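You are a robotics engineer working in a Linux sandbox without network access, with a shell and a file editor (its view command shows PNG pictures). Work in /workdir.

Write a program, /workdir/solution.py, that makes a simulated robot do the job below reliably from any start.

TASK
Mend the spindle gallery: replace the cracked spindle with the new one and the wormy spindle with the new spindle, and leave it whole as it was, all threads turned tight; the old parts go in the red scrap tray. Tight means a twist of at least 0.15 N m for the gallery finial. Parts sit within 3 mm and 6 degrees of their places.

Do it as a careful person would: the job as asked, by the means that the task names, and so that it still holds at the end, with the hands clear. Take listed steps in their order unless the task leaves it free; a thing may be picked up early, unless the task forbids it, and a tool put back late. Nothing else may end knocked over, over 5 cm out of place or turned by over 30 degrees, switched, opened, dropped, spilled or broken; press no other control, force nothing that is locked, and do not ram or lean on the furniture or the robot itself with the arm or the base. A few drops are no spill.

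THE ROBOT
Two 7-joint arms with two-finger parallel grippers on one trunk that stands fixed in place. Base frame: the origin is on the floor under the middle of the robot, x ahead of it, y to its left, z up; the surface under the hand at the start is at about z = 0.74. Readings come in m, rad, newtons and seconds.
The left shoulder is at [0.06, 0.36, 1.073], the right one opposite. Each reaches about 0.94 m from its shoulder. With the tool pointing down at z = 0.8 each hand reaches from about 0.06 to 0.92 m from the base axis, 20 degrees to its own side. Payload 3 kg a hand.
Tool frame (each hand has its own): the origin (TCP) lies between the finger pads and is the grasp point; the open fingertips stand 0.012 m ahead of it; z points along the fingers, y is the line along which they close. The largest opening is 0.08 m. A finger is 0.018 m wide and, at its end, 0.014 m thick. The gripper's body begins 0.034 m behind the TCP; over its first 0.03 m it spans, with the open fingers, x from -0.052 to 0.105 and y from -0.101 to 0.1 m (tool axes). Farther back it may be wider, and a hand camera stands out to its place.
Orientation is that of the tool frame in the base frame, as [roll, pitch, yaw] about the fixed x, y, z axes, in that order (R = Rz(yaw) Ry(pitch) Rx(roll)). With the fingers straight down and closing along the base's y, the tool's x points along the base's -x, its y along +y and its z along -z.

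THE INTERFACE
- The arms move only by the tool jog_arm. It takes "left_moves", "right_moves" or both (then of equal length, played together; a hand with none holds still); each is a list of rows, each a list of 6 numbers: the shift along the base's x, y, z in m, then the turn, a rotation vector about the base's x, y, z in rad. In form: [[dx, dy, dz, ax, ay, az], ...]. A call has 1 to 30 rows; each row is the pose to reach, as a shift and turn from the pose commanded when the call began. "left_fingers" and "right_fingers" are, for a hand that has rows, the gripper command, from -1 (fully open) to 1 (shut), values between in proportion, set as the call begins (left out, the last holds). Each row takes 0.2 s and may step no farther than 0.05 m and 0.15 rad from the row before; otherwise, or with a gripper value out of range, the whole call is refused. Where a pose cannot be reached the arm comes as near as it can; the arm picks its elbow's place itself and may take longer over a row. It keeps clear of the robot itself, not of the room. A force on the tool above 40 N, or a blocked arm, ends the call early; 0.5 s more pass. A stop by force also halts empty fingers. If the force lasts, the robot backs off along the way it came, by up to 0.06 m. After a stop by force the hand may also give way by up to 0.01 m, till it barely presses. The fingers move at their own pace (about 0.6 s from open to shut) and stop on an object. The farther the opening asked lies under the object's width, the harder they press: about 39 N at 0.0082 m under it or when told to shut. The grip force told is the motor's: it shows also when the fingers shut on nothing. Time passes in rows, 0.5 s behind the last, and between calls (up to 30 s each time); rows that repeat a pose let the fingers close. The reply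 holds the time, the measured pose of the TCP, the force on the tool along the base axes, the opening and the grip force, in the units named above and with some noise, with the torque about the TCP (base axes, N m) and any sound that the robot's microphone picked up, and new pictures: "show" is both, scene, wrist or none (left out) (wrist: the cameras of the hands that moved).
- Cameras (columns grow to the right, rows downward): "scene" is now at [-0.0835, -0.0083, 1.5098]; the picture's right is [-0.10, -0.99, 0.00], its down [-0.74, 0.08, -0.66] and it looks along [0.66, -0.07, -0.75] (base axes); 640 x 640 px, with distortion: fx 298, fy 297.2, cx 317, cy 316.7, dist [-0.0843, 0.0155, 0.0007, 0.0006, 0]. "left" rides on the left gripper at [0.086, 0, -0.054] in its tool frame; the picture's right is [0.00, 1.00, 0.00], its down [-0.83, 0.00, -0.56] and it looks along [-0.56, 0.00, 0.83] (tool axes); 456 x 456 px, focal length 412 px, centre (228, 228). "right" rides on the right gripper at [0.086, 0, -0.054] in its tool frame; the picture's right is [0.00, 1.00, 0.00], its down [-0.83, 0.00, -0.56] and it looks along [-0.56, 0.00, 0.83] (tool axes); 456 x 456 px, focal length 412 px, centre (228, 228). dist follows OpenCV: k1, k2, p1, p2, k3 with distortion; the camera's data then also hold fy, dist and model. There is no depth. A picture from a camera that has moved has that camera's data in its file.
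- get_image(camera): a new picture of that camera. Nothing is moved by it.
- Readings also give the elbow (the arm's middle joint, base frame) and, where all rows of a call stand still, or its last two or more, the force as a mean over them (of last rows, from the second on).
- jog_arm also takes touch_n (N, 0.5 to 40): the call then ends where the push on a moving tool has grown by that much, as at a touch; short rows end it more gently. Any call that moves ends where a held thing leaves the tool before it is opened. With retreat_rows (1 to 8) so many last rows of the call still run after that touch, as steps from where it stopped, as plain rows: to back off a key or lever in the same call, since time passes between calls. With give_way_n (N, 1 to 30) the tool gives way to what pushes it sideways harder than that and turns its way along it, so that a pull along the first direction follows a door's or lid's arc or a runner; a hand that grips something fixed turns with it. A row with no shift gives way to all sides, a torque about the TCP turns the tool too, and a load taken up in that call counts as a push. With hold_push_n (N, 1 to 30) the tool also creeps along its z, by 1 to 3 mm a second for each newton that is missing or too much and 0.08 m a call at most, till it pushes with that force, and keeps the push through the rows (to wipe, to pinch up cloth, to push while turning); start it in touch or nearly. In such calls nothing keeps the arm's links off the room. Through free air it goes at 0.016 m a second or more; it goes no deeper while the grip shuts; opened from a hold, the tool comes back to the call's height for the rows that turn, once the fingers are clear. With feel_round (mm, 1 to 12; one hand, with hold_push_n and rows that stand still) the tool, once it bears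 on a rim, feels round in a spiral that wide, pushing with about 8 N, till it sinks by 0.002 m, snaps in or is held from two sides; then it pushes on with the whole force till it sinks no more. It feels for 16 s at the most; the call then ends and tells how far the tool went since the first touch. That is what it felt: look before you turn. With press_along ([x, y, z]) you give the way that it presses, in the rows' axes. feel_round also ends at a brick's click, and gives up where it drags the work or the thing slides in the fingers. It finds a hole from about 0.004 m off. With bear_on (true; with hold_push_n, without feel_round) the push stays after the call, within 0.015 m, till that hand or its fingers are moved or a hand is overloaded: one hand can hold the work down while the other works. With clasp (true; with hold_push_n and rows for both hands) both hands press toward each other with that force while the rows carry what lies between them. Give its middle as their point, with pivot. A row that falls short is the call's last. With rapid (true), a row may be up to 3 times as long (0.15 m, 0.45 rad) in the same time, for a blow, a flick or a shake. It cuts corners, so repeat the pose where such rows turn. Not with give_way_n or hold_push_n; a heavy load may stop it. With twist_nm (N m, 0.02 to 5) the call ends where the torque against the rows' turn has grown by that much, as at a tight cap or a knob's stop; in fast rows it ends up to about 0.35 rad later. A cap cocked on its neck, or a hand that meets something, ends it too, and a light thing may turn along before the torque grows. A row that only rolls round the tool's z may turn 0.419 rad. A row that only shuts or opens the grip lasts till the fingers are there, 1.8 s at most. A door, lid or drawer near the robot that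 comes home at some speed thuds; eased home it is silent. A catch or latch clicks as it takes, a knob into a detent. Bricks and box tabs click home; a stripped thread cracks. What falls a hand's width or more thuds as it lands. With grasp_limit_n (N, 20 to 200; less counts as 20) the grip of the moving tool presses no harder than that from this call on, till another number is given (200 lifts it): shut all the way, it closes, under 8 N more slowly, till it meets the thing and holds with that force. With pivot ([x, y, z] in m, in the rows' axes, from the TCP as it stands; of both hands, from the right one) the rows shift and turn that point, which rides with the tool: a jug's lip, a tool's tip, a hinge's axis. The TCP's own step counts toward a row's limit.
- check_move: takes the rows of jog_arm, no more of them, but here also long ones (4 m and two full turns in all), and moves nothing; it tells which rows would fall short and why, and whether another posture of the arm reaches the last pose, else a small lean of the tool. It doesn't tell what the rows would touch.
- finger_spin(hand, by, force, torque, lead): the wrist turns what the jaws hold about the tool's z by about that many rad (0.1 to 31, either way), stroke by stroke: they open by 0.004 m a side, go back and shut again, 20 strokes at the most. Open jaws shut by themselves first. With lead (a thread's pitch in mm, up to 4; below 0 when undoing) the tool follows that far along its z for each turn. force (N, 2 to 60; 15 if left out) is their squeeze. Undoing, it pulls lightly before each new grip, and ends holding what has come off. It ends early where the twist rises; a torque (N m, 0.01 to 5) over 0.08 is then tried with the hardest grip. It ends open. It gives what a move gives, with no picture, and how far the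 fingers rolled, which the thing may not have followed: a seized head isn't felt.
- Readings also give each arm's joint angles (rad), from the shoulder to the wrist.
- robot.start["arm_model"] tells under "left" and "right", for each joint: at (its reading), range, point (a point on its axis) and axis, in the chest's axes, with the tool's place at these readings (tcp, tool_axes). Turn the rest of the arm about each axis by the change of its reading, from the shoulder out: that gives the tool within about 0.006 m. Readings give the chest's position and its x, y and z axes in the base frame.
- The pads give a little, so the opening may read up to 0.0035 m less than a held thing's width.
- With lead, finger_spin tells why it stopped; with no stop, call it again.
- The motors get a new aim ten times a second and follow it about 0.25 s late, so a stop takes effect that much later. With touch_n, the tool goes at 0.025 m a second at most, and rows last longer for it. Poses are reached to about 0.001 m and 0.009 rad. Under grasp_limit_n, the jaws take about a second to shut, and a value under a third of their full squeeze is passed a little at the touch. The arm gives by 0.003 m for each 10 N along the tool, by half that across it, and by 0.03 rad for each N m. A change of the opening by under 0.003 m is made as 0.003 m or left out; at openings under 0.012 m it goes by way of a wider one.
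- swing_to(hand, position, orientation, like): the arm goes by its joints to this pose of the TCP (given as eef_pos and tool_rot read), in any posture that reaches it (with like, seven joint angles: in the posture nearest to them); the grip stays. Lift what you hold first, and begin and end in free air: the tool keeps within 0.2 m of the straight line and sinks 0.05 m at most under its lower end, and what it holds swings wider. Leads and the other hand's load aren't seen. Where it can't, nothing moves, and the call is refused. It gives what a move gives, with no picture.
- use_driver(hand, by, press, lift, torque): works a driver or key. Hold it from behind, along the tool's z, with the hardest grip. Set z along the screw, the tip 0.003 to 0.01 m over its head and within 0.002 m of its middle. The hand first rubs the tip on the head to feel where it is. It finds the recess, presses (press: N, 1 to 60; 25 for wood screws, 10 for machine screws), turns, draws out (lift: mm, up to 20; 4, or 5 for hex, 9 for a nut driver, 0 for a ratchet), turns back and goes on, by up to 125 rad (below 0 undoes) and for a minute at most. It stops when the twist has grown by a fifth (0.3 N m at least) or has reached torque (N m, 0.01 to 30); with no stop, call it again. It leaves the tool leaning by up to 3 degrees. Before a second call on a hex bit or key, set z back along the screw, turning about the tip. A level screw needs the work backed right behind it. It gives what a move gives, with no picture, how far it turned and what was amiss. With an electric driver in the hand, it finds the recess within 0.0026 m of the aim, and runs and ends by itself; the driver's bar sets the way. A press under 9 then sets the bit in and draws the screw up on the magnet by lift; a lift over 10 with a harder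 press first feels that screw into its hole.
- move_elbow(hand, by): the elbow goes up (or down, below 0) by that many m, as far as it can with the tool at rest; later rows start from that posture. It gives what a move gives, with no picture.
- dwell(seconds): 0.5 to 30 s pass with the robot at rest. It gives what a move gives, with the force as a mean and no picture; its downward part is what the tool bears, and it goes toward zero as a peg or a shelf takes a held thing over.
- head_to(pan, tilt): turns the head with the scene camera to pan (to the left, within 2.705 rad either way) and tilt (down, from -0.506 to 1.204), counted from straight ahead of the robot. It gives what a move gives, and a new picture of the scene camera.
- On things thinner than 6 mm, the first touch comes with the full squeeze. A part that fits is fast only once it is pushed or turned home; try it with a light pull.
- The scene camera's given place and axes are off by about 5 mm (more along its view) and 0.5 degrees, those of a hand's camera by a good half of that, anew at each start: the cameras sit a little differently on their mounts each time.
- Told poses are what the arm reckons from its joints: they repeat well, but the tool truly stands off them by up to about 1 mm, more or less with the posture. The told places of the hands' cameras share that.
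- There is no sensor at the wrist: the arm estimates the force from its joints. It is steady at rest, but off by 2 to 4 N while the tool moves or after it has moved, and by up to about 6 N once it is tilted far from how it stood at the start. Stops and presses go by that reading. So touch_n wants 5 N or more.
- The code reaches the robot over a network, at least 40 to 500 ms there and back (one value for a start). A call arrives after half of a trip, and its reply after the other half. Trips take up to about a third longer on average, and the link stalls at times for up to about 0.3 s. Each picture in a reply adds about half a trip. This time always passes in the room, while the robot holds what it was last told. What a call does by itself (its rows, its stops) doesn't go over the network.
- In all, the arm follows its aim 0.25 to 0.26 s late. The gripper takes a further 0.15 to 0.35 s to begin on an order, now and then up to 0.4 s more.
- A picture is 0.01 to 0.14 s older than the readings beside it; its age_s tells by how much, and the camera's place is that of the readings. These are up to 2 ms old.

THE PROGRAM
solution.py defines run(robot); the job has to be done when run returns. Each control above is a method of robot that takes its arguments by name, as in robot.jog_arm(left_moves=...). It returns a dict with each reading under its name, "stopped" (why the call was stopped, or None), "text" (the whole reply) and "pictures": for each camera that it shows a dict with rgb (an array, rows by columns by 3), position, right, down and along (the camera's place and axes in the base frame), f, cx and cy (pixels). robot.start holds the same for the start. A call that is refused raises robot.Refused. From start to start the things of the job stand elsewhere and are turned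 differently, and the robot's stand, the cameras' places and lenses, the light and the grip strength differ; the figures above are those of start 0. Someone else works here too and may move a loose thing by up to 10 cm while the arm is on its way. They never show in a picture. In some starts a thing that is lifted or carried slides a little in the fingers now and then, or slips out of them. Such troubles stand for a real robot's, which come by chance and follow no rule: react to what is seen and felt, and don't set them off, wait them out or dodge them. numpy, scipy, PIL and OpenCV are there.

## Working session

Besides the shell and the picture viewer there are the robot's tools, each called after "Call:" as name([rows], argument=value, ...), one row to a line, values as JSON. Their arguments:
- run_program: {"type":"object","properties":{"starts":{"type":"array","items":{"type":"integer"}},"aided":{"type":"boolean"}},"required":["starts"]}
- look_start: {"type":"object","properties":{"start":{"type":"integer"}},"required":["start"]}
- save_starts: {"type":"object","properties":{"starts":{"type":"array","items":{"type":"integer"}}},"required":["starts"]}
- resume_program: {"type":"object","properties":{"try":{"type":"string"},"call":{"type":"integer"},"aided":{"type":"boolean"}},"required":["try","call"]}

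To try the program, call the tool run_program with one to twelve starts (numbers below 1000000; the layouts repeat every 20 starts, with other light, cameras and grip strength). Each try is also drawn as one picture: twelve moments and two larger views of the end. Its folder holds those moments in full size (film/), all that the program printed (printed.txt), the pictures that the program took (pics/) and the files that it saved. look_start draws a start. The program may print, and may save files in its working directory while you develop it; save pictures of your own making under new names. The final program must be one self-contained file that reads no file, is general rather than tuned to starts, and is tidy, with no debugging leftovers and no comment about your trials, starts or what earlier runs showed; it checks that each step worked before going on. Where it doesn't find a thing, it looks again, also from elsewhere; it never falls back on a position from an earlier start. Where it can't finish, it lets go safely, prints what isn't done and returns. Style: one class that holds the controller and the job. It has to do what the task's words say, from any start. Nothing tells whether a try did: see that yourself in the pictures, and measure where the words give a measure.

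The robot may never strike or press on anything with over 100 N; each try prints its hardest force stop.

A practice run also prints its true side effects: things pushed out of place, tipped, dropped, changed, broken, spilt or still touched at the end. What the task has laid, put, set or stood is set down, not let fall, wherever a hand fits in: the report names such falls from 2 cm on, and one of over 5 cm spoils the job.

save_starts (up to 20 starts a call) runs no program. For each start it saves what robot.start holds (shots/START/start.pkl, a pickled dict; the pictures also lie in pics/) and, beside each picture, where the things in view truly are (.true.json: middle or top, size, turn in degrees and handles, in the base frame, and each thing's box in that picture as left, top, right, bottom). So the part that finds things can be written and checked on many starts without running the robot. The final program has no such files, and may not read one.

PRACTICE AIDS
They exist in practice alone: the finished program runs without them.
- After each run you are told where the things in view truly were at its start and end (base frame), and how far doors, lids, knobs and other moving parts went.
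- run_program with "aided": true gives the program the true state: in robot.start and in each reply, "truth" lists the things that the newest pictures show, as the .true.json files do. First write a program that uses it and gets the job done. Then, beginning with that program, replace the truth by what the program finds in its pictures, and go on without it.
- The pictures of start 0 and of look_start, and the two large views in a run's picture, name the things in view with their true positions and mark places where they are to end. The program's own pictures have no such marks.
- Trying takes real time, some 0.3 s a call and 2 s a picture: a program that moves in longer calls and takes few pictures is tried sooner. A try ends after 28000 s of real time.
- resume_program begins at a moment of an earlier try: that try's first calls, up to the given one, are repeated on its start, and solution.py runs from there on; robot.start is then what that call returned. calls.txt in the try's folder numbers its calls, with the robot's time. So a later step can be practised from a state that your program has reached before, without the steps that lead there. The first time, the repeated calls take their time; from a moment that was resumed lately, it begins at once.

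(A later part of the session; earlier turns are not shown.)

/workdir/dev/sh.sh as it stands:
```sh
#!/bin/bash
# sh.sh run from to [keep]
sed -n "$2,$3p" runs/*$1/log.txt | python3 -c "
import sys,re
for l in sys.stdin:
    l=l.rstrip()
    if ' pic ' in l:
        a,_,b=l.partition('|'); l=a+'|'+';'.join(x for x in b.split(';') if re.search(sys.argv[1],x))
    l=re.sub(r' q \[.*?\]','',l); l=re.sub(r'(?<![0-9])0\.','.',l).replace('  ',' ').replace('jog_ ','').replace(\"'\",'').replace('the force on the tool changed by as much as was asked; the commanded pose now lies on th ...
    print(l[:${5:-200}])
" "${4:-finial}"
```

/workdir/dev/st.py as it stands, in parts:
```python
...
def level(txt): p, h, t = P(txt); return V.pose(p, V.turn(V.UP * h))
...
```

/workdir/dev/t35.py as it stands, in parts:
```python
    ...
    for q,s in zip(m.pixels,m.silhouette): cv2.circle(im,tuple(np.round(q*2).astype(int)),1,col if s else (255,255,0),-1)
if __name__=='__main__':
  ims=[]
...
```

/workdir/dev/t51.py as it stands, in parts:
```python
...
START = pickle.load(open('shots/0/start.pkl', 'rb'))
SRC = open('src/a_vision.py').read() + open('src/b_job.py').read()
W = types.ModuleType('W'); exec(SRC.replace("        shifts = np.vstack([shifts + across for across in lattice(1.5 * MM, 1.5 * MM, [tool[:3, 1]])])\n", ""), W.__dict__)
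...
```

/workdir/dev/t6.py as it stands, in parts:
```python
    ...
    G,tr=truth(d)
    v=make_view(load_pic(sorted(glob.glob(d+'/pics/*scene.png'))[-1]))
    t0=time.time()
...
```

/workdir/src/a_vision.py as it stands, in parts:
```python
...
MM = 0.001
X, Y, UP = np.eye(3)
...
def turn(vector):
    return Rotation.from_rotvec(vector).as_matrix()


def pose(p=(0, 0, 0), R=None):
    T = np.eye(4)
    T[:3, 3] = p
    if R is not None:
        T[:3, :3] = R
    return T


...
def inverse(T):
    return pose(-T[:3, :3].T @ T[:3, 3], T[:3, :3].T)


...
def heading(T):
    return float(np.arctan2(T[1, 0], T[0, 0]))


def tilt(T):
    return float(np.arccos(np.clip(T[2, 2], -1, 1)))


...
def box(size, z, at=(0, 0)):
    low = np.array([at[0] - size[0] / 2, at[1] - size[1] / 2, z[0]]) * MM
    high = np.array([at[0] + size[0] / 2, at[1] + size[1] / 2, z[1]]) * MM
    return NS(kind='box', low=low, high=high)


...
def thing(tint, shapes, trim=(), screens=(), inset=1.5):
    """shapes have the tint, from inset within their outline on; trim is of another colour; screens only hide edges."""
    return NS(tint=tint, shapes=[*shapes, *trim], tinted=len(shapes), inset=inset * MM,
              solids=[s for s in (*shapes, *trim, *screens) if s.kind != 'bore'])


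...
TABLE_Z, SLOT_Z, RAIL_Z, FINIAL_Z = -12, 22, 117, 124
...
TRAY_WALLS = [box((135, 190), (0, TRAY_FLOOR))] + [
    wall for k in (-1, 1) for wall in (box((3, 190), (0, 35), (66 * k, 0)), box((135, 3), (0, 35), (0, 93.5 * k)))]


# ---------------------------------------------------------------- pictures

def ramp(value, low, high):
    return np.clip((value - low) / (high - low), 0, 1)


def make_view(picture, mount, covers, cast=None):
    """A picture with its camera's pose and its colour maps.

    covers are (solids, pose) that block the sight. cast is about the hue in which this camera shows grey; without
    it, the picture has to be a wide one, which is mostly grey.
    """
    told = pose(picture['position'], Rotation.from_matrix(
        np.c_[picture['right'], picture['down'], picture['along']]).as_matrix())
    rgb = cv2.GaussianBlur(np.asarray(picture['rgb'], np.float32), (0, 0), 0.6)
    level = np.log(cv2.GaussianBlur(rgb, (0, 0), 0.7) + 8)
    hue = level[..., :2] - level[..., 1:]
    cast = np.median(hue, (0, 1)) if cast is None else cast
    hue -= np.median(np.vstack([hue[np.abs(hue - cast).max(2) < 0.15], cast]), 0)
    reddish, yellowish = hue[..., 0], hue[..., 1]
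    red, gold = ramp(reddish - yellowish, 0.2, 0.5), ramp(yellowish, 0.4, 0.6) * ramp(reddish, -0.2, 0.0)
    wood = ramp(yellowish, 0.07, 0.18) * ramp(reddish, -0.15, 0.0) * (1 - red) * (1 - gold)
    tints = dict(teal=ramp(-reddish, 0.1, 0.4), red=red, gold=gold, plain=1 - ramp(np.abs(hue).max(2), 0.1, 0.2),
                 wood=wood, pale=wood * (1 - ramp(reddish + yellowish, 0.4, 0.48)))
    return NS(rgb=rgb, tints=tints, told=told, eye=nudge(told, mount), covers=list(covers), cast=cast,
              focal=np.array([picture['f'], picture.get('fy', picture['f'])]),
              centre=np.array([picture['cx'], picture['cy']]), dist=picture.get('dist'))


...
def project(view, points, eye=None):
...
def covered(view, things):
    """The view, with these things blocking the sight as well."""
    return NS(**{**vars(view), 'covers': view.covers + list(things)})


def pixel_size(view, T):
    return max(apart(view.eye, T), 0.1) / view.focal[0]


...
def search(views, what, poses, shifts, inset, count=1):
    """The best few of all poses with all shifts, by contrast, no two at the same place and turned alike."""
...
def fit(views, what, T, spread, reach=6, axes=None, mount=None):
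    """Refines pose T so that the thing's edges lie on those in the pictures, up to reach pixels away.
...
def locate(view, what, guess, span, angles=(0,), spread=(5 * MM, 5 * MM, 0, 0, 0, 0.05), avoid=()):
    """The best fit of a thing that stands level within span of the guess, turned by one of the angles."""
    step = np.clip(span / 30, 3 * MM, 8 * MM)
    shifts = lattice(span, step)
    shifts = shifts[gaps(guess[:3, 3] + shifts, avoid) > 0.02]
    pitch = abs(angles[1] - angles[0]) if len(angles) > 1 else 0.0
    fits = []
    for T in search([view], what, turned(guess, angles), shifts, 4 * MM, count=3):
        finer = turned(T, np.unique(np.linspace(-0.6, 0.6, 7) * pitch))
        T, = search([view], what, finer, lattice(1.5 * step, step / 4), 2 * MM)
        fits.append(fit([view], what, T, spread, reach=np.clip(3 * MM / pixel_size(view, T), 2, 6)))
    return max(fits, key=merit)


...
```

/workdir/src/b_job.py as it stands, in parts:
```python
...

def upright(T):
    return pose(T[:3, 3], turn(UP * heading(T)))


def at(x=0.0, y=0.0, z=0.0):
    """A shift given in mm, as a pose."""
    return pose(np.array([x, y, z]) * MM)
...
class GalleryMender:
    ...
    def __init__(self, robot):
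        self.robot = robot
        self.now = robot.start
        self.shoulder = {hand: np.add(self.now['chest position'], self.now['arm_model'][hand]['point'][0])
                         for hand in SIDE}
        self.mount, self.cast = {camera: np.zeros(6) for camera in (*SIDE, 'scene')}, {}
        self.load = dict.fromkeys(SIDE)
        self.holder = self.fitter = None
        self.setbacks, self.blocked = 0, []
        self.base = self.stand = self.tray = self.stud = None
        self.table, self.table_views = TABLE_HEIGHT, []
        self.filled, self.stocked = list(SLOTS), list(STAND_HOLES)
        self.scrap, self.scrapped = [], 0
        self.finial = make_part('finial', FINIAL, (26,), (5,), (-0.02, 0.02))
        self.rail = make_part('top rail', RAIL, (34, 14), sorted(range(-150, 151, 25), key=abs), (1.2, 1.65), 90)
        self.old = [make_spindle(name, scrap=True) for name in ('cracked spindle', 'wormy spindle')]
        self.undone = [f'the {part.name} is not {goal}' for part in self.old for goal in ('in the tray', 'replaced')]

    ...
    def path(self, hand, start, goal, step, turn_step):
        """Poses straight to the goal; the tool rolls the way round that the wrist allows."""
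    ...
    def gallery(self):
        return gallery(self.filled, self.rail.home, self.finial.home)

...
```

View /tmp/rect.png

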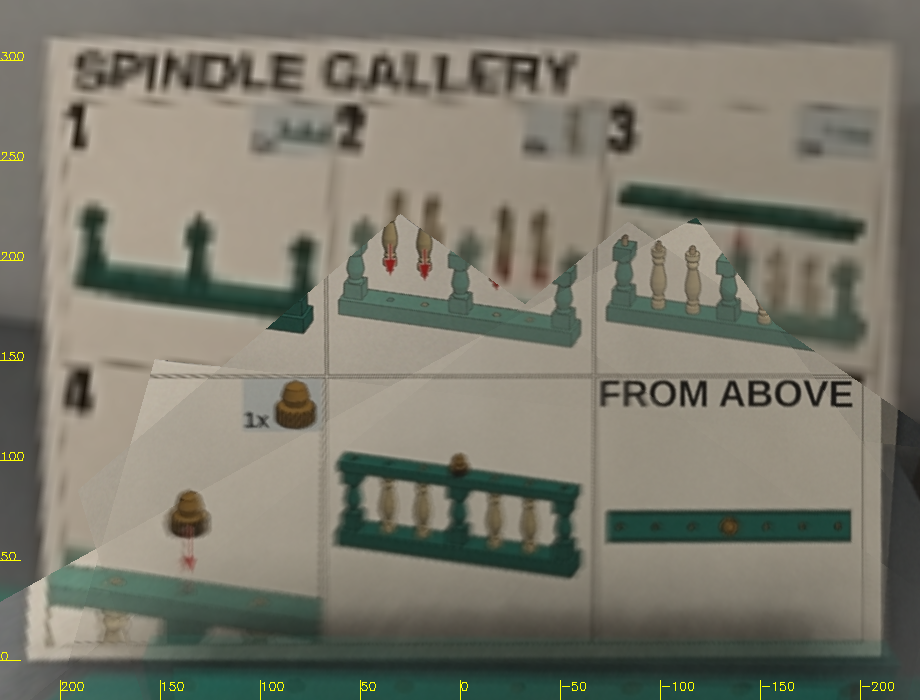

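```bash
cd /workdir && python - <<'E'
import re
s=open('src/a_vision.py').read()
s=s.replace("""def upright_PLACEHOLDER""","")
s=s.replace("""def tilt(T):
""","""def upright(T):
    return pose(T[:3, 3], turn(UP * heading(T)))


def tilt(T):
""",1)
s=s.replace("""    wall for k in (-1, 1) for wall in (box((3, 190), (0, 35), (66 * k, 0)), box((135, 3), (0, 35), (0, 93.5 * k)))]
""","""    wall for k in (-1, 1) for wall in (box((3, 190), (0, 35), (66 * k, 0)), box((135, 3), (0, 35), (0, 93.5 * k)))]

# The leaflet that stands behind the gallery: a sheet on a prop, with z running up the sheet from its foot.
LEAFLET = thing('light', [box((2, 420), (0, 303), (1, 0))], screens=[box((120, 400), (0, 280), (62, 0))], inset=4)
LEAFLET_LEAN = np.pi / 6
""")
s=s.replace("""                 wood=wood, pale=wood * (1 - ramp(reddish + yellowish, 0.4, 0.48)))""",
"""                 wood=wood, pale=wood * (1 - ramp(reddish + yellowish, 0.4, 0.48)),
                 light=ramp(level[..., 1] - np.median(level[..., 1]), -0.4, 0.8))""")
s=s.replace("""        fits.append(fit([view], what, T, spread, reach=np.clip(3 * MM / pixel_size(view, T), 2, 6)))""",
"""        fits.append(fit([view], what, T, spread, np.clip(3 * MM / pixel_size(view, T), 2, 6), upright(T)))""")
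s=s.replace("""The best fit of a thing that stands level within span of the guess""","""The best fit of a thing that stands within span of the guess""")
open('src/a_vision.py','w').write(s)
s=open('src/b_job.py').read()
s=s.replace("""def upright(T):
    return pose(T[:3, 3], turn(UP * heading(T)))


""","")
open('src/b_job.py','w').write(s)
E
cat > dev/t52.py <<'E'
import json,cv2,numpy as np,sys,glob,re,time
sys.path.insert(0,'src')
from a_vision import *
from multiprocessing import Pool
def at(x=0.0, y=0.0, z=0.0): return pose(np.array([x, y, z]) * MM)
truth={}
for f in glob.glob('shots/*/**/*.true.json',recursive=True):
    s=int(f.split('/')[1]); t=json.load(open(f)); t=t if isinstance(t,list) else t.get('things',t)
    for o in t:
        if 'gallery leaflet' in o['name']: truth.setdefault(s%20,{})['L']=o
        if o['name']=='top rail': truth.setdefault(s%20,{})['R']=o
def one(d):
    s=int(d.split('start')[1]); fs=sorted(glob.glob(d+'/pics/*scene.png'))
    if len(fs)<3: return None
    f=fs[2][:-4]; p=json.load(open(f+'.json')); p['rgb']=cv2.imread(f+'.png')[...,::-1]
    view=make_view(p,np.zeros(6),[])
    g=locate(view, gallery(), pose([0.65,0,0.752]), 0.45, np.linspace(-1.4,1.4,17))
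    if g.support<0.5: return None
    t0=time.time()
    guess=g.T@at(140,0,TABLE_Z)@pose(R=turn(Y*LEAFLET_LEAN))
    r=locate(covered(view,[(gallery().solids,g.T)]),LEAFLET,guess,0.2,np.linspace(-0.6,0.6,9))
    rel=inverse(g.T)@r.T
    tr=truth.get(s%20,{})
    e=None
    if 'L' in tr:
        yaw=np.radians(tr['L']['yaw']+90); c=np.subtract(tr['L']['centre'],tr['R']['centre'])[:2]-0.0865*np.array([np.cos(yaw),np.sin(yaw)])
        e=np.r_[(rel[:2,3]-c)*1000,np.degrees(heading(rel)-yaw)].round(1)
    return s%20,s,rel[:2,3].round(3),round(np.degrees(heading(rel))),round(r.support,2),round(r.contrast,2),e,round(time.time()-t0,1)
if __name__=='__main__':
    ds={}
    for d in sorted(glob.glob('runs/*_start*')): 
        if len(glob.glob(d+'/pics/*scene.png'))>=3: ds[d.split('start')[1]]=d
    R=[r for r in Pool(8).map(one,list(ds.values())) if r]
    print(len(ds),len(R))
    for k in range(20):
        rs=[r for r in R if r[0]==k]
        if not rs: continue
        a=np.array([[*r[2],r[3]] for r in rs]); med=np.median(a,0)
        print(k,len(rs),med,'spread',np.abs(a-med).max(0).round(3),'s',min(r[4] for r in rs),'c',min(r[5] for r in rs),'err',None if rs[0][6] is None else np.median([r[6] for r in rs],0).round(1), max(r[7] for r in rs))
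        for r in rs:
            if np.abs(np.array(r[2])-med[:2]).max()>0.012: print('    ',r)
E
nproc; OMP_NUM_THREADS=1 python dev/t52.py
```

```text
2
115 115
0 7 [ 0.074 -0.038 -4.   ] spread [0.039 0.003 3.   ] s 0.54 c 0.21 err [-6.6 -0.6 -0.6] 0.9
     (0, 40, array([ 0.035, -0.041]), -1, 0.65, 0.22, array([-45.7,  -3.4,   1.7]), 0.7)
1 6 [ 1.07e-01 -4.00e-03 -1.30e+01] spread [1.2e-02 3.0e-03 4.0e+00] s 0.65 c 0.21 err [-5.   2.3 -0.6] 1.1
2 7 [ 1.65e-01  4.00e-03 -5.00e+00] spread [0.043 0.009 1.   ] s 0.66 c 0.17 err None 0.8
     (2, 82, array([0.13, 0.01]), -5, 0.79, 0.24, None, 0.8)
     (2, 102, array([0.122, 0.013]), -5, 0.67, 0.22, None, 0.8)
3 5 [ 0.1    0.066 -6.   ] spread [0.03  0.005 3.   ] s 0.49 c 0.18 err [-6.9  1.9  1. ] 1.1
     (3, 83, array([0.07 , 0.065]), -6, 0.49, 0.18, array([-36.8,   0.1,   1.4]), 1.0)
     (3, 203, array([0.07 , 0.071]), -9, 0.61, 0.18, array([-37.1,   6.6,  -1.5]), 0.4)
4 5 [ 0.18  -0.033  9.   ] spread [0.007 0.004 1.   ] s 0.63 c 0.23 err [-1.2  3.8 -1.5] 0.8
5 8 [ 1.66e-01  2.50e-03 -9.00e+00] spread [0.05 0.01 2.  ] s 0.7 c 0.17 err None 0.6
     (5, 125, array([0.116, 0.012]), -11, 0.72, 0.2, None, 0.6)
6 5 [0.088 0.032 2.   ] spread [0.004 0.003 1.   ] s 0.72 c 0.21 err [-5.3  0.2  0.5] 0.8
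7 5 [ 0.153 -0.02  18.   ] spread [0.038 0.009 3.   ] s 0.68 c 0.2 err [-6.3 -2.7 -0.7] 1.0
     (7, 67, array([ 0.115, -0.029]), 21, 0.68, 0.2, array([-44.1, -11.4,   1.6]), 0.6)
8 6 [ 0.1595 -0.0285  3.    ] spread [0.041 0.006 4.   ] s 0.61 c 0.21 err [-3.4  1.8 -0.8] 0.9
     (8, 108, array([ 0.119, -0.034]), 7, 0.64, 0.23, array([-43.7,  -3.7,   2.7]), 0.8)
9 7 [ 0.149  0.093 -6.   ] spread [0.038 0.004 3.   ] s 0.44 c 0.19 err None 0.9
     (9, 69, array([0.111, 0.09 ]), -3, 0.48, 0.2, None, 0.5)
     (9, 109, array([0.117, 0.093]), -6, 0.62, 0.2, None, 0.8)
     (9, 149, array([0.115, 0.09 ]), -4, 0.44, 0.21, None, 0.7)
10 5 [0.2   0.114 2.   ] spread [0.004 0.006 1.   ] s 0.6 c 0.21 err [-4.2  0.4  0.6] 0.9
11 5 [  0.139   0.1   -13.   ] spread [0.037 0.008 2.   ] s 0.52 c 0.16 err [-9.7  5.9 -1.2] 0.9
     (11, 51, array([0.157, 0.092]), -13, 0.76, 0.16, array([ 9.1, -2.4, -1.2]), 0.6)
     (11, 71, array([0.102, 0.103]), -12, 0.71, 0.21, array([-46.8,   8.7,  -0.3]), 0.9)
     (11, 111, array([0.103, 0.102]), -14, 0.52, 0.2, array([-45.3,   8.1,  -2.2]), 0.7)
12 6 [ 0.0975  0.027  -2.    ] spread [0.047 0.003 2.   ] s 0.52 c 0.19 err [-5.2 -0.5 -0.7] 1.0
     (12, 72, array([0.051, 0.024]), 0, 0.52, 0.22, array([-51.5,  -3.1,   0.5]), 0.7)
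13 5 [ 0.181  0.073 -1.   ] spread [0.021 0.007 1.   ] s 0.65 c 0.21 err [-9.2 -1.5  0.5] 1.1
     (13, 133, array([0.16, 0.07]), -1, 0.72, 0.21, array([-31. ,  -3.8,   1.2]), 0.6)
14 5 [ 0.145 -0.048 19.   ] spread [0.002 0.004 1.   ] s 0.77 c 0.26 err [-5.2 -0.5 -1. ] 0.9
15 6 [0.1625 0.127  6.5   ] spread [0.037 0.003 1.5  ] s 0.69 c 0.22 err [-6.6  0.6 -0.8] 0.8
     (15, 95, array([0.126, 0.124]), 5, 0.76, 0.23, array([-43.2,  -2.1,  -1.5]), 0.8)
     (15, 115, array([0.126, 0.124]), 8, 0.72, 0.24, array([-43.4,  -2.6,   1. ]), 0.8)
16 6 [0.1745 0.046  5.    ] spread [0.023 0.003 2.   ] s 0.61 c 0.21 err [-20.   -0.4   0. ] 0.9
     (16, 56, array([0.158, 0.045]), 6, 0.72, 0.22, array([-37.2,  -1.8,   0.7]), 0.6)
     (16, 76, array([0.151, 0.043]), 7, 0.61, 0.25, array([-43.3,  -3. ,   2. ]), 0.8)
     (16, 116, array([0.189, 0.049]), 5, 1.0, 0.28, array([-6.2,  3. , -0.3]), 0.5)
     (16, 136, array([0.194, 0.047]), 3, 0.88, 0.21, array([-1.1,  0.9, -1.7]), 0.9)
17 5 [ 0.166 -0.05   0.   ] spread [0.042 0.003 2.   ] s 0.7 c 0.19 err [-6.4  2.4 -0.7] 0.9
     (17, 97, array([ 0.124, -0.05 ]), 0, 0.88, 0.2, array([-48.5,   2.4,  -1.5]), 0.5)
18 6 [ 0.127  0.08  13.   ] spread [0.037 0.009 1.   ] s 0.67 c 0.21 err [-7.4  1.  -1.3] 0.9
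     (18, 138, array([0.09 , 0.071]), 14, 0.69, 0.26, array([-44.1,  -7.7,   0.1]), 0.7)
19 5 [0.112 0.085 8.   ] spread [0.011 0.012 2.   ] s 0.74 c 0.13 err [-1.7  1.3 -0.2] 1.1
```

```bash
cd /workdir && python - <<'E'
s=open('src/a_vision.py').read()
s=s.replace("""                 wood=wood, pale=wood * (1 - ramp(reddish + yellowish, 0.4, 0.48)),
                 light=ramp(level[..., 1] - np.median(level[..., 1]), -0.4, 0.8))""","""                 wood=wood, pale=wood * (1 - ramp(reddish + yellowish, 0.4, 0.48)),
                 light=cv2.morphologyEx(level[..., 1], cv2.MORPH_CLOSE, np.ones((9, 9), np.uint8)))""")
open('src/a_vision.py','w').write(s)
E
sed -i 's/Pool(8)/Pool(2)/' dev/t52.py; OMP_NUM_THREADS=1 python dev/t52.py
```

```text
115 115
0 7 [ 0.073 -0.038 -4.   ] spread [0.027 0.005 2.   ] s 0.57 c 0.21 err [-7.6 -0.6 -0.5] 0.2
     (0, 40, array([ 0.046, -0.04 ]), -2, 0.57, 0.21, array([-34.9,  -2.2,   0.8]), 0.1)
1 6 [ 1.05e-01 -4.50e-03 -1.20e+01] spread [1.e-02 2.e-03 5.e+00] s 0.71 c 0.29 err [-7.8  1.5 -0.2] 0.2
2 7 [ 1.66e-01  3.00e-03 -4.00e+00] spread [0.026 0.012 2.   ] s 0.66 c 0.22 err None 0.2
     (2, 62, array([0.151, 0.009]), -6, 0.66, 0.22, None, 0.2)
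     (2, 82, array([ 0.192, -0.009]), -4, 0.83, 0.27, None, 0.1)
3 5 [ 0.102  0.066 -7.   ] spread [1.e-03 5.e-03 2.e+00] s 0.59 c 0.23 err [-4.8  1.9  0.2] 0.2
4 5 [ 0.173 -0.037 10.   ] spread [0.023 0.004 2.   ] s 0.7 c 0.27 err [-8.1 -0.6 -0.5] 0.1
     (4, 84, array([ 0.15 , -0.041]), 11, 0.75, 0.27, array([-30.8,  -4.2,  -0.1]), 0.1)
     (4, 164, array([ 0.151, -0.041]), 11, 0.7, 0.39, array([-30.4,  -4.5,  -0.3]), 0.1)
5 8 [ 0.1605  0.     -6.5   ] spread [0.011 0.005 2.5  ] s 0.66 c 0.25 err None 0.2
6 5 [0.088 0.029 1.   ] spread [0.003 0.003 1.   ] s 0.69 c 0.27 err [-5.3 -2.7  0.5] 0.2
7 5 [ 0.151 -0.017 17.   ] spread [0.005 0.005 3.   ] s 0.62 c 0.23 err [-7.9 -0.1 -1.9] 0.2
8 6 [ 0.1545 -0.0315  4.5   ] spread [0.023 0.005 1.5  ] s 0.68 c 0.26 err [-8.4 -1.6  0.6] 0.2
     (8, 48, array([ 0.131, -0.032]), 5, 0.68, 0.26, array([-31.6,  -2. ,   1.1]), 0.2)
     (8, 108, array([ 0.134, -0.031]), 5, 0.73, 0.29, array([-28.2,  -1.2,   0.9]), 0.1)
9 7 [ 0.151  0.092 -6.   ] spread [0.016 0.006 1.   ] s 0.71 c 0.24 err None 0.2
     (9, 109, array([0.167, 0.086]), -6, 0.76, 0.26, None, 0.2)
10 5 [0.2   0.113 2.   ] spread [0.024 0.002 1.   ] s 0.7 c 0.2 err [-4.8 -0.3  0.7] 0.2
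     (10, 90, array([0.176, 0.113]), 1, 0.72, 0.22, array([-28.2,  -0.7,   0.4]), 0.2)
11 5 [  0.146   0.091 -11.   ] spread [0.011 0.009 2.   ] s 0.75 c 0.25 err [-2.2 -3.3  1.1] 0.2
12 6 [ 0.098  0.027 -2.   ] spread [0.004 0.004 1.   ] s 0.59 c 0.24 err [-4.6 -0.5 -0.8] 0.2
13 5 [ 0.182  0.073 -2.   ] spread [0.022 0.003 1.   ] s 0.73 c 0.25 err [-8.9 -1.5  0.4] 0.2
     (13, 133, array([0.16 , 0.072]), -2, 0.73, 0.29, array([-30.4,  -2. ,   0.4]), 0.2)
14 5 [ 0.144 -0.048 19.   ] spread [0.003 0.004 0.   ] s 0.77 c 0.3 err [-7.  -0.7 -0.9] 0.2
15 6 [0.159 0.128 6.   ] spread [0.033 0.004 1.   ] s 0.75 c 0.25 err [-10.    1.6  -1.2] 0.1
     (15, 95, array([0.126, 0.124]), 5, 0.76, 0.25, array([-43.2,  -2.1,  -1.5]), 0.1)
     (15, 115, array([0.128, 0.127]), 7, 0.75, 0.27, array([-40.9,   0.2,  -0.1]), 0.1)
16 6 [0.1745 0.0455 5.    ] spread [0.018 0.004 1.   ] s 0.68 c 0.27 err [-20.8  -0.6  -0.2] 0.2
     (16, 56, array([0.16 , 0.043]), 6, 0.74, 0.29, array([-34.4,  -3.2,   1.4]), 0.1)
     (16, 116, array([0.188, 0.049]), 5, 1.0, 0.34, array([-7.2,  3. , -0.4]), 0.1)
     (16, 136, array([0.192, 0.044]), 5, 0.68, 0.27, array([-2.9, -2.7, -0.3]), 0.1)
17 5 [ 0.163 -0.055  1.   ] spread [0.022 0.005 2.   ] s 0.79 c 0.25 err [-9.7 -2.3  0.4] 0.2
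     (17, 97, array([ 0.185, -0.06 ]), 0, 0.87, 0.25, array([12.8, -7.2, -0.8]), 0.1)
18 6 [ 0.1275  0.0785 13.    ] spread [0.02 0.01 1.  ] s 0.7 c 0.22 err [-6.3 -0.5 -1. ] 0.2
     (18, 138, array([0.148, 0.068]), 14, 0.79, 0.22, array([ 13.7, -11. ,  -0.1]), 0.2)
19 5 [0.106 0.085 8.   ] spread [0.009 0.006 1.   ] s 0.59 c 0.22 err [-7.8  1.1 -0.2] 0.2
```

```bash
cd /workdir && python - <<'E'
import json,cv2,numpy as np,sys,re
sys.path.insert(0,'src')
from a_vision import *
def load(f,mount=np.zeros(6)):
    d=json.load(open(f+'.json')); d['rgb']=cv2.imread(f+'.png')[...,::-1]
    return make_view(d,mount,[],np.zeros(2)),d
P='runs/047_start204/pics/'
m=[np.array(re.search(r'\[([^\]]*)\]',l).group(1).split(),float) for l in open('runs/048_start204/log.txt') if '< mount' in l]
w=np.array([-0.20357741,0.97905885,0]);n=np.cross(w,UP);u=UP*np.cos(np.pi/6)+n*0.5;foot=np.array([0.8026,0.0078,0.74])
a,b=np.meshgrid(np.arange(230,-230,-0.6)*MM,np.arange(330,-20,-0.6)*MM)
G=foot+a[...,None]*w+b[...,None]*u
out=[]
for f in ('010_left','050_right'):
    v,d=load(P+f,m['right' in f]);px=project(v,G)
    im=cv2.remap(np.ascontiguousarray(d['rgb']),px.astype(np.float32),None,cv2.INTER_CUBIC)[...,::-1].copy()
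    for k in range(-200,201,50):
        x=int((230-k)/.6);cv2.line(im,(x,0),(x,700),(0,255,255));cv2.putText(im,str(k),(x,570),0,0.4,(0,255,255))
    for k in range(0,331,50):
        y=int((330-k)/.6);cv2.line(im,(0,y),(900,y),(0,255,255));cv2.putText(im,str(k),(0,y),0,0.4,(0,255,255))
    out.append(im)
cv2.imwrite('/tmp/rect.png',np.hstack(out))
E
```

```text
(no output)
```

View /tmp/rect.png

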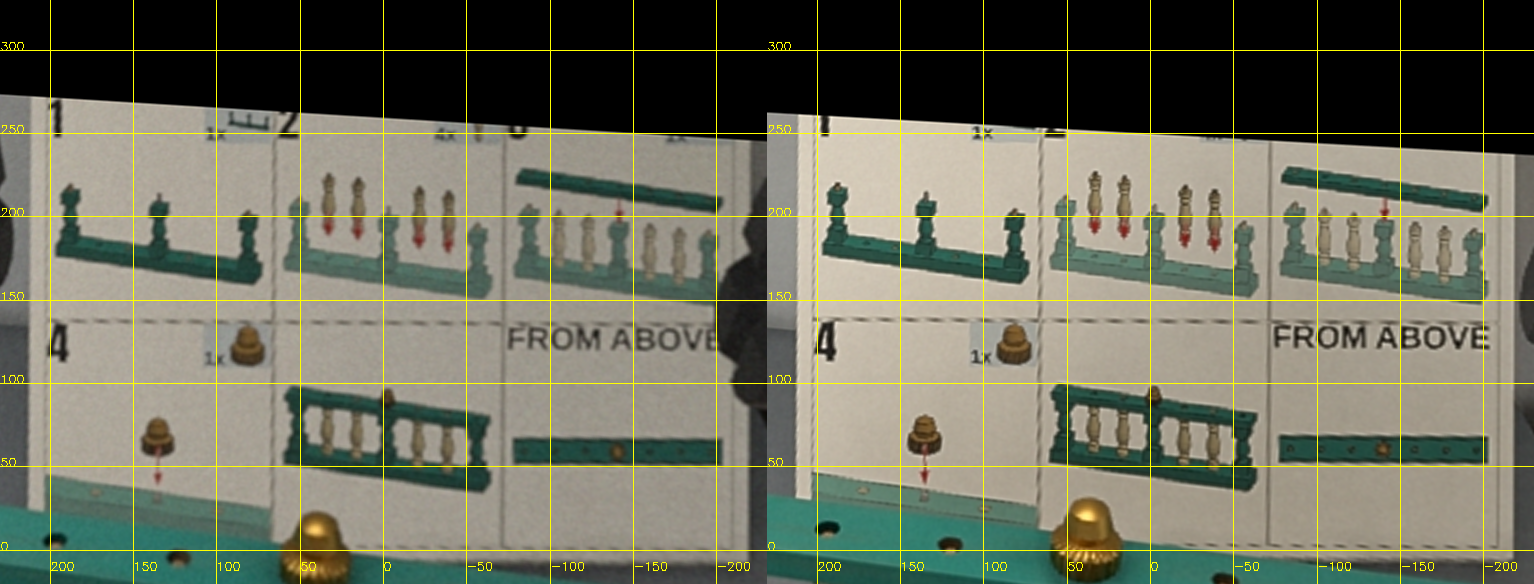

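```bash
cd /workdir && python - <<'E'
import json,cv2,numpy as np,sys,re
sys.path.insert(0,'src')
from a_vision import *
def load(f,mount=np.zeros(6)):
    d=json.load(open(f+'.json')); d['rgb']=cv2.imread(f+'.png')[...,::-1]
    return make_view(d,mount,[],np.zeros(2)),d
P='runs/047_start204/pics/'
m=[np.array(re.search(r'\[([^\]]*)\]',l).group(1).split(),float) for l in open('runs/048_start204/log.txt') if '< mount' in l]
n=turn(UP*np.radians(11))@X;w=np.cross(UP,n);u=UP*np.cos(np.pi/6)+n*0.5;foot=np.array([0.886,0.025,0.74])-0.0965*n
a,b=np.meshgrid(np.arange(230,-230,-0.6)*MM,np.arange(330,-20,-0.6)*MM)
G=foot+a[...,None]*w+b[...,None]*u
out=[]
for f in ('023_left','168_right'):
    v,d=load(P+f,m['right' in f]);px=project(v,G)
    if f[0]=='1': v,d=load(P+'050_right',m[1]);px=project(v,G)
    im=cv2.remap(np.ascontiguousarray(d['rgb']),px.astype(np.float32),None,cv2.INTER_CUBIC)[...,::-1].copy()
    for k in range(-200,201,50):
        x=int((230-k)/.6);cv2.line(im,(x,0),(x,700),(0,255,255));cv2.putText(im,str(k),(x,570),0,0.4,(0,255,255))
    for k in range(0,331,50):
        y=int((330-k)/.6);cv2.line(im,(0,y),(900,y),(0,255,255));cv2.putText(im,str(k),(0,y),0,0.4,(0,255,255))
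    out.append(im)
cv2.imwrite('/tmp/rect.png',np.hstack(out))
E
```

```text
(no output)
```

View /tmp/rect.png

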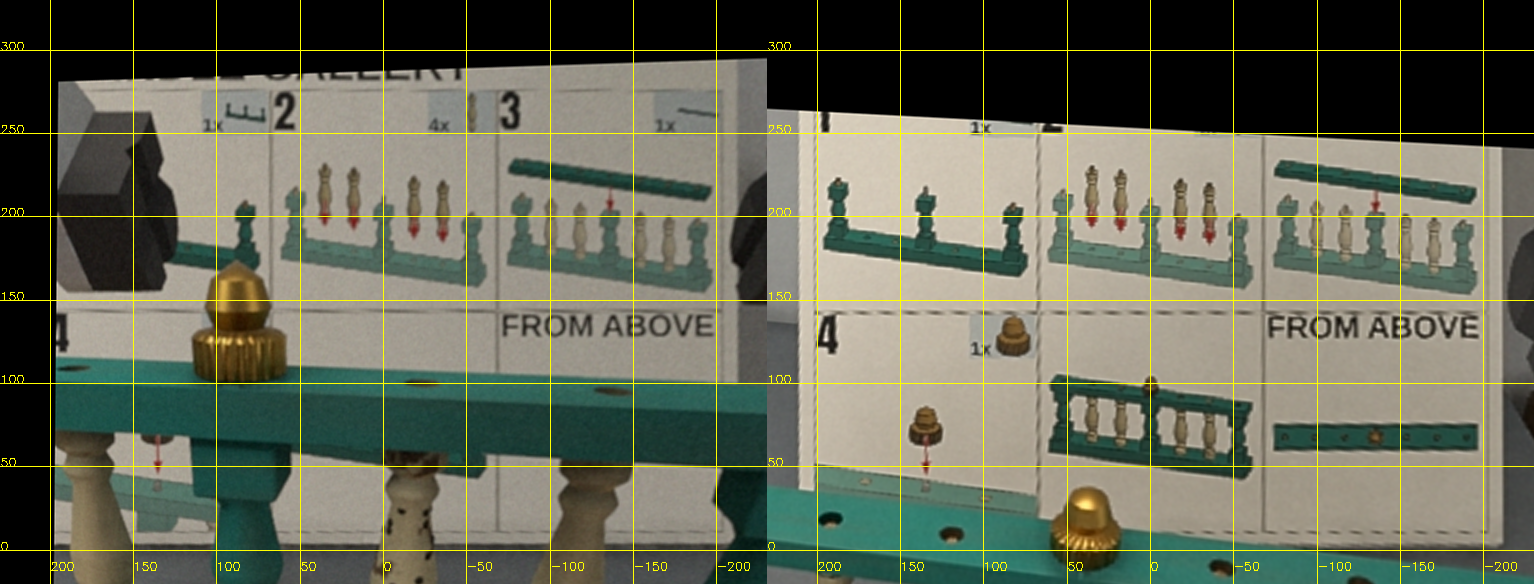

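```bash
cd /workdir && python - <<'E'
s=open('src/a_vision.py').read()
s=s.replace("""                 wood=wood, pale=wood * (1 - ramp(reddish + yellowish, 0.4, 0.48)),
                 light=cv2.morphologyEx(level[..., 1], cv2.MORPH_CLOSE, np.ones((9, 9), np.uint8)))""","""                 wood=wood, pale=wood * (1 - ramp(reddish + yellowish, 0.4, 0.48)))""")
i=s.index("# The leaflet that stands"); j=s.index("LEAFLET_LEAN")
s=s[:i]+'''# The leaflet behind the gallery is a sloping sheet on a prop, known by the bars in its drawings. z runs up the sheet.
DRAWINGS = [box((0.2, 122), (60, 76), (0, -135))] + [
    box((0.2, 60), (z + 4 * k - 6, z + 4 * k + 6), (0, y + 30 * k))
    for y, z in ((135, 180), (0, 172), (-135, 169), (-135, 221)) for k in (-1, 1)]
LEAFLET = thing('teal', DRAWINGS, [box((2, 420), (0, 303), (1.1, 0))], [box((120, 400), (0, 280), (62, 0))], inset=4)
'''+s[j:]
open('src/a_vision.py','w').write(s)
E
sed -i 's/0.0865/0.0965/' dev/t52.py; OMP_NUM_THREADS=1 python dev/t52.py
```

```text
115 115
0 7 [ 0.084  0.099 -4.   ] spread [0.011 0.135 3.   ] s 0.37 c 0.09 err [ 13.9 135.9  -1.4] 0.4
     (0, 0, array([ 0.083, -0.033]), -7, 0.49, 0.09, array([12.7,  4.1, -3.8]), 0.4)
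     (0, 80, array([ 0.073, -0.035]), -4, 0.76, 0.23, array([ 1.9,  1.5, -1.2]), 0.3)
     (0, 160, array([ 0.074, -0.036]), -4, 0.76, 0.27, array([ 3.1,  0.6, -0.8]), 0.4)
1 6 [ 1.02e-01 -3.50e-03 -1.20e+01] spread [0.011 0.004 4.   ] s 0.65 c 0.17 err [-0.6  0.8 -0.3] 0.4
2 7 [ 0.161  0.004 -3.   ] spread [0.011 0.007 1.   ] s 0.6 c 0.18 err None 0.4
3 5 [ 0.099  0.066 -7.   ] spread [0.001 0.006 1.   ] s 0.56 c 0.2 err [ 1.6  0.1 -0.5] 0.4
4 5 [ 0.175 -0.037 10.   ] spread [0.005 0.003 1.   ] s 0.58 c 0.14 err [ 4.   1.3 -0.8] 0.4
5 8 [ 1.59e-01  4.00e-03 -8.00e+00] spread [0.008 0.006 1.   ] s 0.69 c 0.14 err None 0.4
6 5 [0.084 0.032 1.   ] spread [0.004 0.003 0.   ] s 0.57 c 0.26 err [ 0.7  0.8 -0.2] 0.4
7 5 [ 0.153 -0.021 19.   ] spread [0.006 0.005 1.   ] s 0.67 c 0.28 err [ 3.1 -0.6 -0.5] 0.5
8 6 [ 0.155  -0.0315  4.    ] spread [0.006 0.008 1.   ] s 0.52 c 0.24 err [ 2.3 -0.6  0.3] 0.4
9 7 [ 0.149  0.092 -7.   ] spread [0.004 0.004 1.   ] s 0.55 c 0.15 err None 0.4
10 5 [0.199 0.114 1.   ] spread [0.006 0.006 1.   ] s 0.63 c 0.14 err [4.1 0.8 0.5] 0.4
11 5 [  0.137   0.097 -12.   ] spread [ 0.201  0.145 43.   ] s 0.33 c 0.13 err [-1.7  0.4 -0.5] 0.4
     (11, 51, array([-0.031, -0.048]), 31, 0.35, 0.13, array([-169.2, -144.4,   43. ]), 0.3)
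     (11, 71, array([-0.064,  0.199]), -17, 0.33, 0.14, array([-203. ,  102.8,   -5.2]), 0.3)
12 6 [ 0.0955  0.028  -2.    ] spread [0.008 0.003 1.   ] s 0.59 c 0.16 err [ 2.8  0.3 -1.2] 0.4
13 5 [ 0.183  0.074 -2.   ] spread [0.006 0.004 1.   ] s 0.62 c 0.21 err [ 2.5 -0.2  0.2] 0.4
14 5 [ 0.142 -0.05  19.   ] spread [0.001 0.004 1.   ] s 0.81 c 0.22 err [ 0.8  1.3 -0.7] 0.5
15 6 [0.162 0.125 7.   ] spread [0.007 0.004 1.   ] s 0.72 c 0.13 err [ 3.  -0.4 -0.3] 0.4
16 6 [0.187 0.049 5.   ] spread [ 0.193  0.031 14.   ] s 0.42 c 0.14 err [ 2.3  3.6 -0.2] 0.4
     (16, 136, array([-0.006,  0.018]), 19, 0.42, 0.14, array([-191.3,  -27.8,   13.7]), 0.4)
17 5 [ 0.166 -0.053  0.   ] spread [0.008 0.004 2.   ] s 0.61 c 0.18 err [ 3.2 -0.6 -0.7] 0.4
18 6 [ 0.126   0.0775 13.    ] spread [0.006 0.003 1.   ] s 0.59 c 0.19 err [ 1.5  1.2 -0.8] 0.4
19 5 [0.105 0.08  8.   ] spread [0.006 0.01  1.   ] s 0.43 c 0.25 err [ 1.4 -2.4  0. ] 0.4
```

```bash
cd /workdir && python - <<'E'
s=open('src/a_vision.py').read()
i=s.index("# The leaflet behind"); j=s.index("LEAFLET = ")
s=s[:i]+'''# The leaflet behind the gallery is a sloping sheet on a prop, known by the bars in its drawings. z runs up the sheet.
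DRAWINGS = [box((0.2, 60), (z + 4 * k - 6, z + 4 * k + 6), (0, y + 30 * k))
            for y, z in ((135, 180), (0, 172), (-135, 169), (-135, 221)) for k in (-1, 1)]
'''+s[j:]
open('src/a_vision.py','w').write(s)
E
sed -i 's/at(140,0,TABLE_Z)/at(180,0,TABLE_Z)/; s/LEAFLET,guess,0.2,np.linspace(-0.6,0.6,9))/LEAFLET,guess,0.16,np.linspace(-0.6,0.6,9),avoid=[(BOARD,g.T)])/' dev/t52.py; OMP_NUM_THREADS=1 python dev/t52.py
```

```text
115 115
0 7 [ 0.072 -0.037 -4.   ] spread [0.005 0.026 2.   ] s 0.49 c 0.05 err [ 1.7 -0.4 -0.5] 0.4
     (0, 100, array([ 0.068, -0.012]), -5, 0.5, 0.15, array([-2.8, 25.1, -1.5]), 0.3)
     (0, 200, array([ 0.076, -0.011]), -3, 0.49, 0.22, array([ 5.2, 26. , -0.4]), 0.3)
1 6 [  0.111   0.021 -12.   ] spread [0.019 0.03  4.   ] s 0.48 c 0.18 err [ 8.6 25.  -0.3] 0.4
     (1, 101, array([ 0.105, -0.009]), -12, 0.53, 0.26, array([ 2.5, -4.6,  0.3]), 0.3)
     (1, 201, array([ 0.092, -0.003]), -16, 0.66, 0.18, array([-10.8,   1. ,  -4.3]), 0.3)
2 7 [ 1.61e-01  1.00e-03 -3.00e+00] spread [0.012 0.004 2.   ] s 0.6 c 0.16 err None 0.4
3 5 [ 0.101  0.07  -7.   ] spread [0.002 0.002 1.   ] s 0.59 c 0.2 err [ 3.4  3.9 -0.1] 0.4
4 5 [ 0.176 -0.041 11.   ] spread [0.007 0.006 1.   ] s 0.6 c 0.14 err [ 4.9 -2.2  0.1] 0.3
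5 8 [ 1.59e-01  4.50e-03 -9.00e+00] spread [0.008 0.006 1.   ] s 0.64 c 0.13 err None 0.4
6 5 [0.085 0.032 1.   ] spread [0.005 0.002 1.   ] s 0.55 c 0.19 err [1.5 0.8 0.2] 0.4
7 5 [ 0.153 -0.02  19.   ] spread [0.006 0.002 1.   ] s 0.61 c 0.23 err [ 3.4  0.3 -0.3] 0.4
8 6 [ 0.1575 -0.035   4.5   ] spread [0.01  0.035 1.5  ] s 0.54 c 0.19 err [ 4.9 -4.2  0.8] 0.4
     (8, 88, array([0.158, 0.   ]), 3, 0.54, 0.19, array([ 5.2, 31. , -0.9]), 0.4)
9 7 [ 0.151  0.097 -7.   ] spread [0.006 0.004 1.   ] s 0.58 c 0.12 err None 0.4
10 5 [0.199 0.111 2.   ] spread [0.006 0.009 2.   ] s 0.59 c 0.12 err [ 4.3 -2.2  0.6] 0.4
11 5 [  0.144   0.097 -12.   ] spread [0.009 0.007 1.   ] s 0.53 c 0.13 err [5.  0.7 0.2] 0.4
12 6 [ 0.0955  0.028  -2.    ] spread [0.01  0.013 0.   ] s 0.55 c 0.14 err [ 3.1  0.5 -0.8] 0.4
     (12, 132, array([0.088, 0.015]), -2, 0.59, 0.17, array([ -4.1, -12.3,  -0.8]), 0.3)
13 5 [ 0.184  0.074 -1.   ] spread [0.007 0.003 1.   ] s 0.55 c 0.18 err [ 3.7 -0.1  0.6] 0.4
14 5 [ 0.142 -0.05  19.   ] spread [0.003 0.002 1.   ] s 0.7 c 0.19 err [ 0.5  1.1 -1. ] 0.4
15 6 [0.1635 0.1265 7.    ] spread [0.007 0.007 1.   ] s 0.66 c 0.13 err [ 4.3  1.1 -0.1] 0.4
16 6 [0.1895 0.048  5.    ] spread [0.013 0.004 0.   ] s 0.63 c 0.13 err [4.7 2.5 0.2] 0.4
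     (16, 156, array([0.177, 0.046]), 5, 0.71, 0.25, array([-7.9,  0.4,  0.3]), 0.3)
17 5 [ 0.165 -0.056  1.   ] spread [0.008 0.005 1.   ] s 0.53 c 0.15 err [ 2.6 -2.9  0.2] 0.3
18 6 [ 0.127   0.0785 13.5   ] spread [0.006 0.007 0.5  ] s 0.61 c 0.15 err [ 2.6  1.6 -0.5] 0.4
19 5 [0.105 0.079 8.   ] spread [0.006 0.011 1.   ] s 0.52 c 0.19 err [ 1.6 -3.1  0. ] 0.4
```

```bash
cd /workdir && python - <<'E'
s=open('dev/t52.py').read()
s=s.replace("""    f=fs[2][:-4]; p=json.load""","""    fs=[f for f in sorted(glob.glob(d+'/pics/*right.png')) if '000' not in f]
    if not fs or int(d[5:8])<20: return None
    f=fs[0][:-4]; p=json.load""")
s=s.replace("""    view=make_view(p,np.zeros(6),[])
    g=locate(view, gallery(), pose([0.65,0,0.752]), 0.45, np.linspace(-1.4,1.4,17))""","""    view=make_view(p,np.zeros(6),[],np.zeros(2))
    g=locate(view, gallery(), pose([*truth[s%20]['R']['centre'][:2],0.752]), 0.03)""")
open('dev/t53.py','w').write(s)
E
OMP_NUM_THREADS=1 python dev/t53.py
```

```text
115 97
0 5 [ 0.07  -0.036 -4.   ] spread [0.005 0.003 1.   ] s 0.34 c 0.32 err [-0.9  1.2 -0.7] 0.4
1 5 [ 1.04e-01 -5.00e-03 -1.20e+01] spread [0.004 0.004 2.   ] s 0.41 c 0.33 err [ 1.9 -0.8 -0.4] 0.4
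2 6 [ 0.158  0.004 -4.   ] spread [0.014 0.005 1.   ] s 0.4 c 0.4 err None 0.4
     (2, 162, array([ 0.172, -0.001]), -4, 0.4, 0.41, None, 0.4)
3 3 [ 0.102  0.068 -7.   ] spread [1.e-03 5.e-03 2.e+00] s 0.41 c 0.28 err [ 5.2  1.9 -0.1] 0.4
4 5 [ 0.176 -0.04  11.   ] spread [0.012 0.005 2.   ] s 0.32 c 0.35 err [ 4.4 -1.1 -0.3] 0.4
5 7 [ 1.6e-01  2.0e-03 -9.0e+00] spread [0.006 0.003 1.   ] s 0.39 c 0.35 err None 0.4
6 4 [0.0835 0.0335 0.    ] spread [0.002 0.003 0.   ] s 0.44 c 0.31 err [ 0.   1.9 -0.8] 0.4
7 5 [ 0.15  -0.019 18.   ] spread [0.007 0.002 1.   ] s 0.36 c 0.37 err [ 0.4  1.2 -1.2] 0.4
8 4 [ 0.1555 -0.033   4.    ] spread [0.005 0.005 1.   ] s 0.45 c 0.38 err [ 2.4 -2.   0.2] 0.4
9 7 [ 0.147  0.092 -6.   ] spread [0.015 0.01  1.   ] s 0.27 c 0.24 err None 0.4
     (9, 209, array([0.162, 0.097]), -7, 0.27, 0.28, None, 0.4)
10 4 [0.1915 0.1095 3.5   ] spread [0.002 0.003 1.5  ] s 0.4 c 0.27 err [-3.  -3.8  2.6] 0.4
11 5 [  0.142   0.094 -12.   ] spread [0.006 0.004 1.   ] s 0.36 c 0.29 err [ 3.5 -2.3 -0.3] 0.4
12 5 [ 0.093  0.03  -1.   ] spread [0.005 0.007 2.   ] s 0.36 c 0.34 err [ 0.4  2.  -0.3] 0.4
13 4 [ 0.1825  0.0725 -2.    ] spread [0.011 0.003 1.   ] s 0.28 c 0.3 err [ 1.8 -1.6  0.4] 0.4
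14 4 [ 0.141  -0.0515 19.5   ] spread [0.011 0.003 1.5  ] s 0.34 c 0.36 err [-0.4 -0.7 -0.6] 0.4
15 5 [0.158 0.124 7.   ] spread [0.009 0.003 1.   ] s 0.41 c 0.21 err [-1.  -1.2  0.1] 0.4
16 5 [0.192 0.046 5.   ] spread [0.012 0.003 1.   ] s 0.38 c 0.36 err [ 6.7  0.4 -0.3] 0.4
     (16, 76, array([0.18 , 0.048]), 5, 0.46, 0.36, array([-4.6,  2. , -0.3]), 0.4)
17 4 [ 0.165  -0.0525  0.5   ] spread [0.003 0.003 1.5  ] s 0.35 c 0.32 err [ 2.7  0.2 -0.6] 0.4
18 5 [ 0.122  0.076 14.   ] spread [0.005 0.007 1.   ] s 0.36 c 0.32 err [-2.3 -0.5 -0.3] 0.4
19 5 [0.1  0.08 9.  ] spread [0.008 0.006 3.   ] s 0.36 c 0.29 err [-3.7 -2.9  0.9] 0.4
```

```bash
cd /workdir && dev/sh.sh 048_start205 474 480 'cracked' 220; dev/sh.sh 048_start205 524 556 'cracked|wormy' 220
```

```text
    #202 507.8s l n8 -> [.5522, -.1604, 1.0293] [3.136, -.147, -3.136] F [-.1, .0, .1] Tz .11 o .0322 .1
    #203 pic left | cracked sp [.625, -.146, .754] y140 t91
   < locate <[ .6307 -.1608 .7405] h4.2 t.0> s.82 c1.00
  < seek <[ .6307 -.1608 .7405] h4.2 t.0>
  < scrap [<[ .6263 -.1442 .7545] h-131.0 t90.0>]
  > seek_stand left
  > seek left stand of the new spindles wood <[.6156 .1055 .7405] h.1 t.0> [-3.1416 -2.8798 -2.618 -2.3562 -2.0944 -1.8326 -1.5708 -1.309 -1.0472 -.7854 -.5236 -.2618 .   .2618 .5236 .7854 1.0472 1.309  1.57
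    fit wood <[ .6705 -.0896 .7997] h.1 t.9> s.81 c.68
    fit wood <[ .6747 -.0895 .8044] h.1 t1.6> s.23 c.39
    fit wood <[ .6767 -.0898 .8032] h.1 t.7> s.31 c.42
    fit wood <[ .6756 -.0895 .801 ] h.1 t.6> s.29 c.46
    fit wood <[ .6704 -.0896 .7997] h.1 t1.1> s.81 c.68
    fit wood <[ .6704 -.0896 .7997] h.1 t1.0> s.81 c.68
    fit wood <[ .6708 -.0896 .7995] h.1 t.9> s.87 c.61
    fit wood <[ .6679 -.0899 .7968] h.1 t.4> s.29 c.38
    fit wood <[ .6655 -.0901 .7956] h.1 t1.3> s.28 c.25
    fit wood <[ .6658 -.0895 .7947] h.1 t.2> s.16 c.32
  < load <[ .6704 -.0896 .7997] h.1 t1.0> tcp in part [-.0004 .0001 .083 ] lean .717
  > tray_pose left
  < tray_pose <[ .6057 -.1682 .7793] h48.6 t148.5>
   #224 541.8s l n20 -> [.6059, -.1687, .8496] [-3.135, -.548, .848] F [.2, -1.5, .3] Tz .16 o .0182 43.8
   #225 542.7s l n1 -> [.6061, -.1684, .83] [-3.138, -.548, .85] F [-1.0, -2.0, .2] Tz .1 o .0182 44.2
  > come_down left <[ .6057 -.1682 .7793] h48.6 t148.5>
    #226 545.1s l n5 {touch_n: 7} -> [.606, -.1681, .7949] [-3.135, -.551, .849] F [-1.7, -1.0, .1] Tz .02 o .0182 44.2 !! stopped in row 5 (left hand): touch rows line, as far along as the tool got
  < come_down True
   #227 pic left | cracked sp [.624, -.147, .754] y139 t91; wormy sp [.632, -.138, .785] y139 t74
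  > release left
    #228 546.6s l n1 {left_fingers: .19999999999999996} -> [.605, -.1681, .7949] [-3.135, -.551, .849] F [-1.0, -1.3, .9] Tz .1 o .0323 .1
   #229 548.1s l n4 -> [.6053, -.1684, .8444] [-3.133, -.551, .847] F [-.1, -1.1, -1.0] Tz .13 o .0323 .1
  > seek_tray left
  > seek left scrap tray red <[ .6307 -.1608 .7405] h4.2 t.0> [-1.5708 -1.309 -1.0472 -.7854 -.5236 -.2618 .   .2618 .5236 .7854 1.0472 1.309 ]
    #230 549.1s l n2 -> [.6048, -.168, .9233] [-3.133, -.55, .846] F [-1.0, .4, .1] Tz .03 o .0323 .1
    #231 553.6s l n19 -> [.5534, -.161, 1.0287] [3.138, -.155, -3.138] F [.7, -2.3, -1.4] Tz -.31 o .0323 .2
    #232 pic left | cracked sp [.625, -.147, .754] y139 t91; wormy sp [.632, -.138, .775] y139 t85
   < locate <[ .6312 -.1615 .7405] h4.3 t.0> s.83 c.99
  < seek <[ .6312 -.1615 .7405] h4.3 t.0>
  < scrap [<[ .6364 -.1422 .7545] h-132.5 t90.0>, <[ .6472 -.1157 .7545] h-139.9 t90.0>]
 > fit_spindle new spindle -52
  > park left
   #233 557.7s l n15 -> [.4195, .4103, 1.0995] [-3.134, .002, 3.136] F [-1.0, -2.1, -2.0] Tz -.12 o .0323 .1
```

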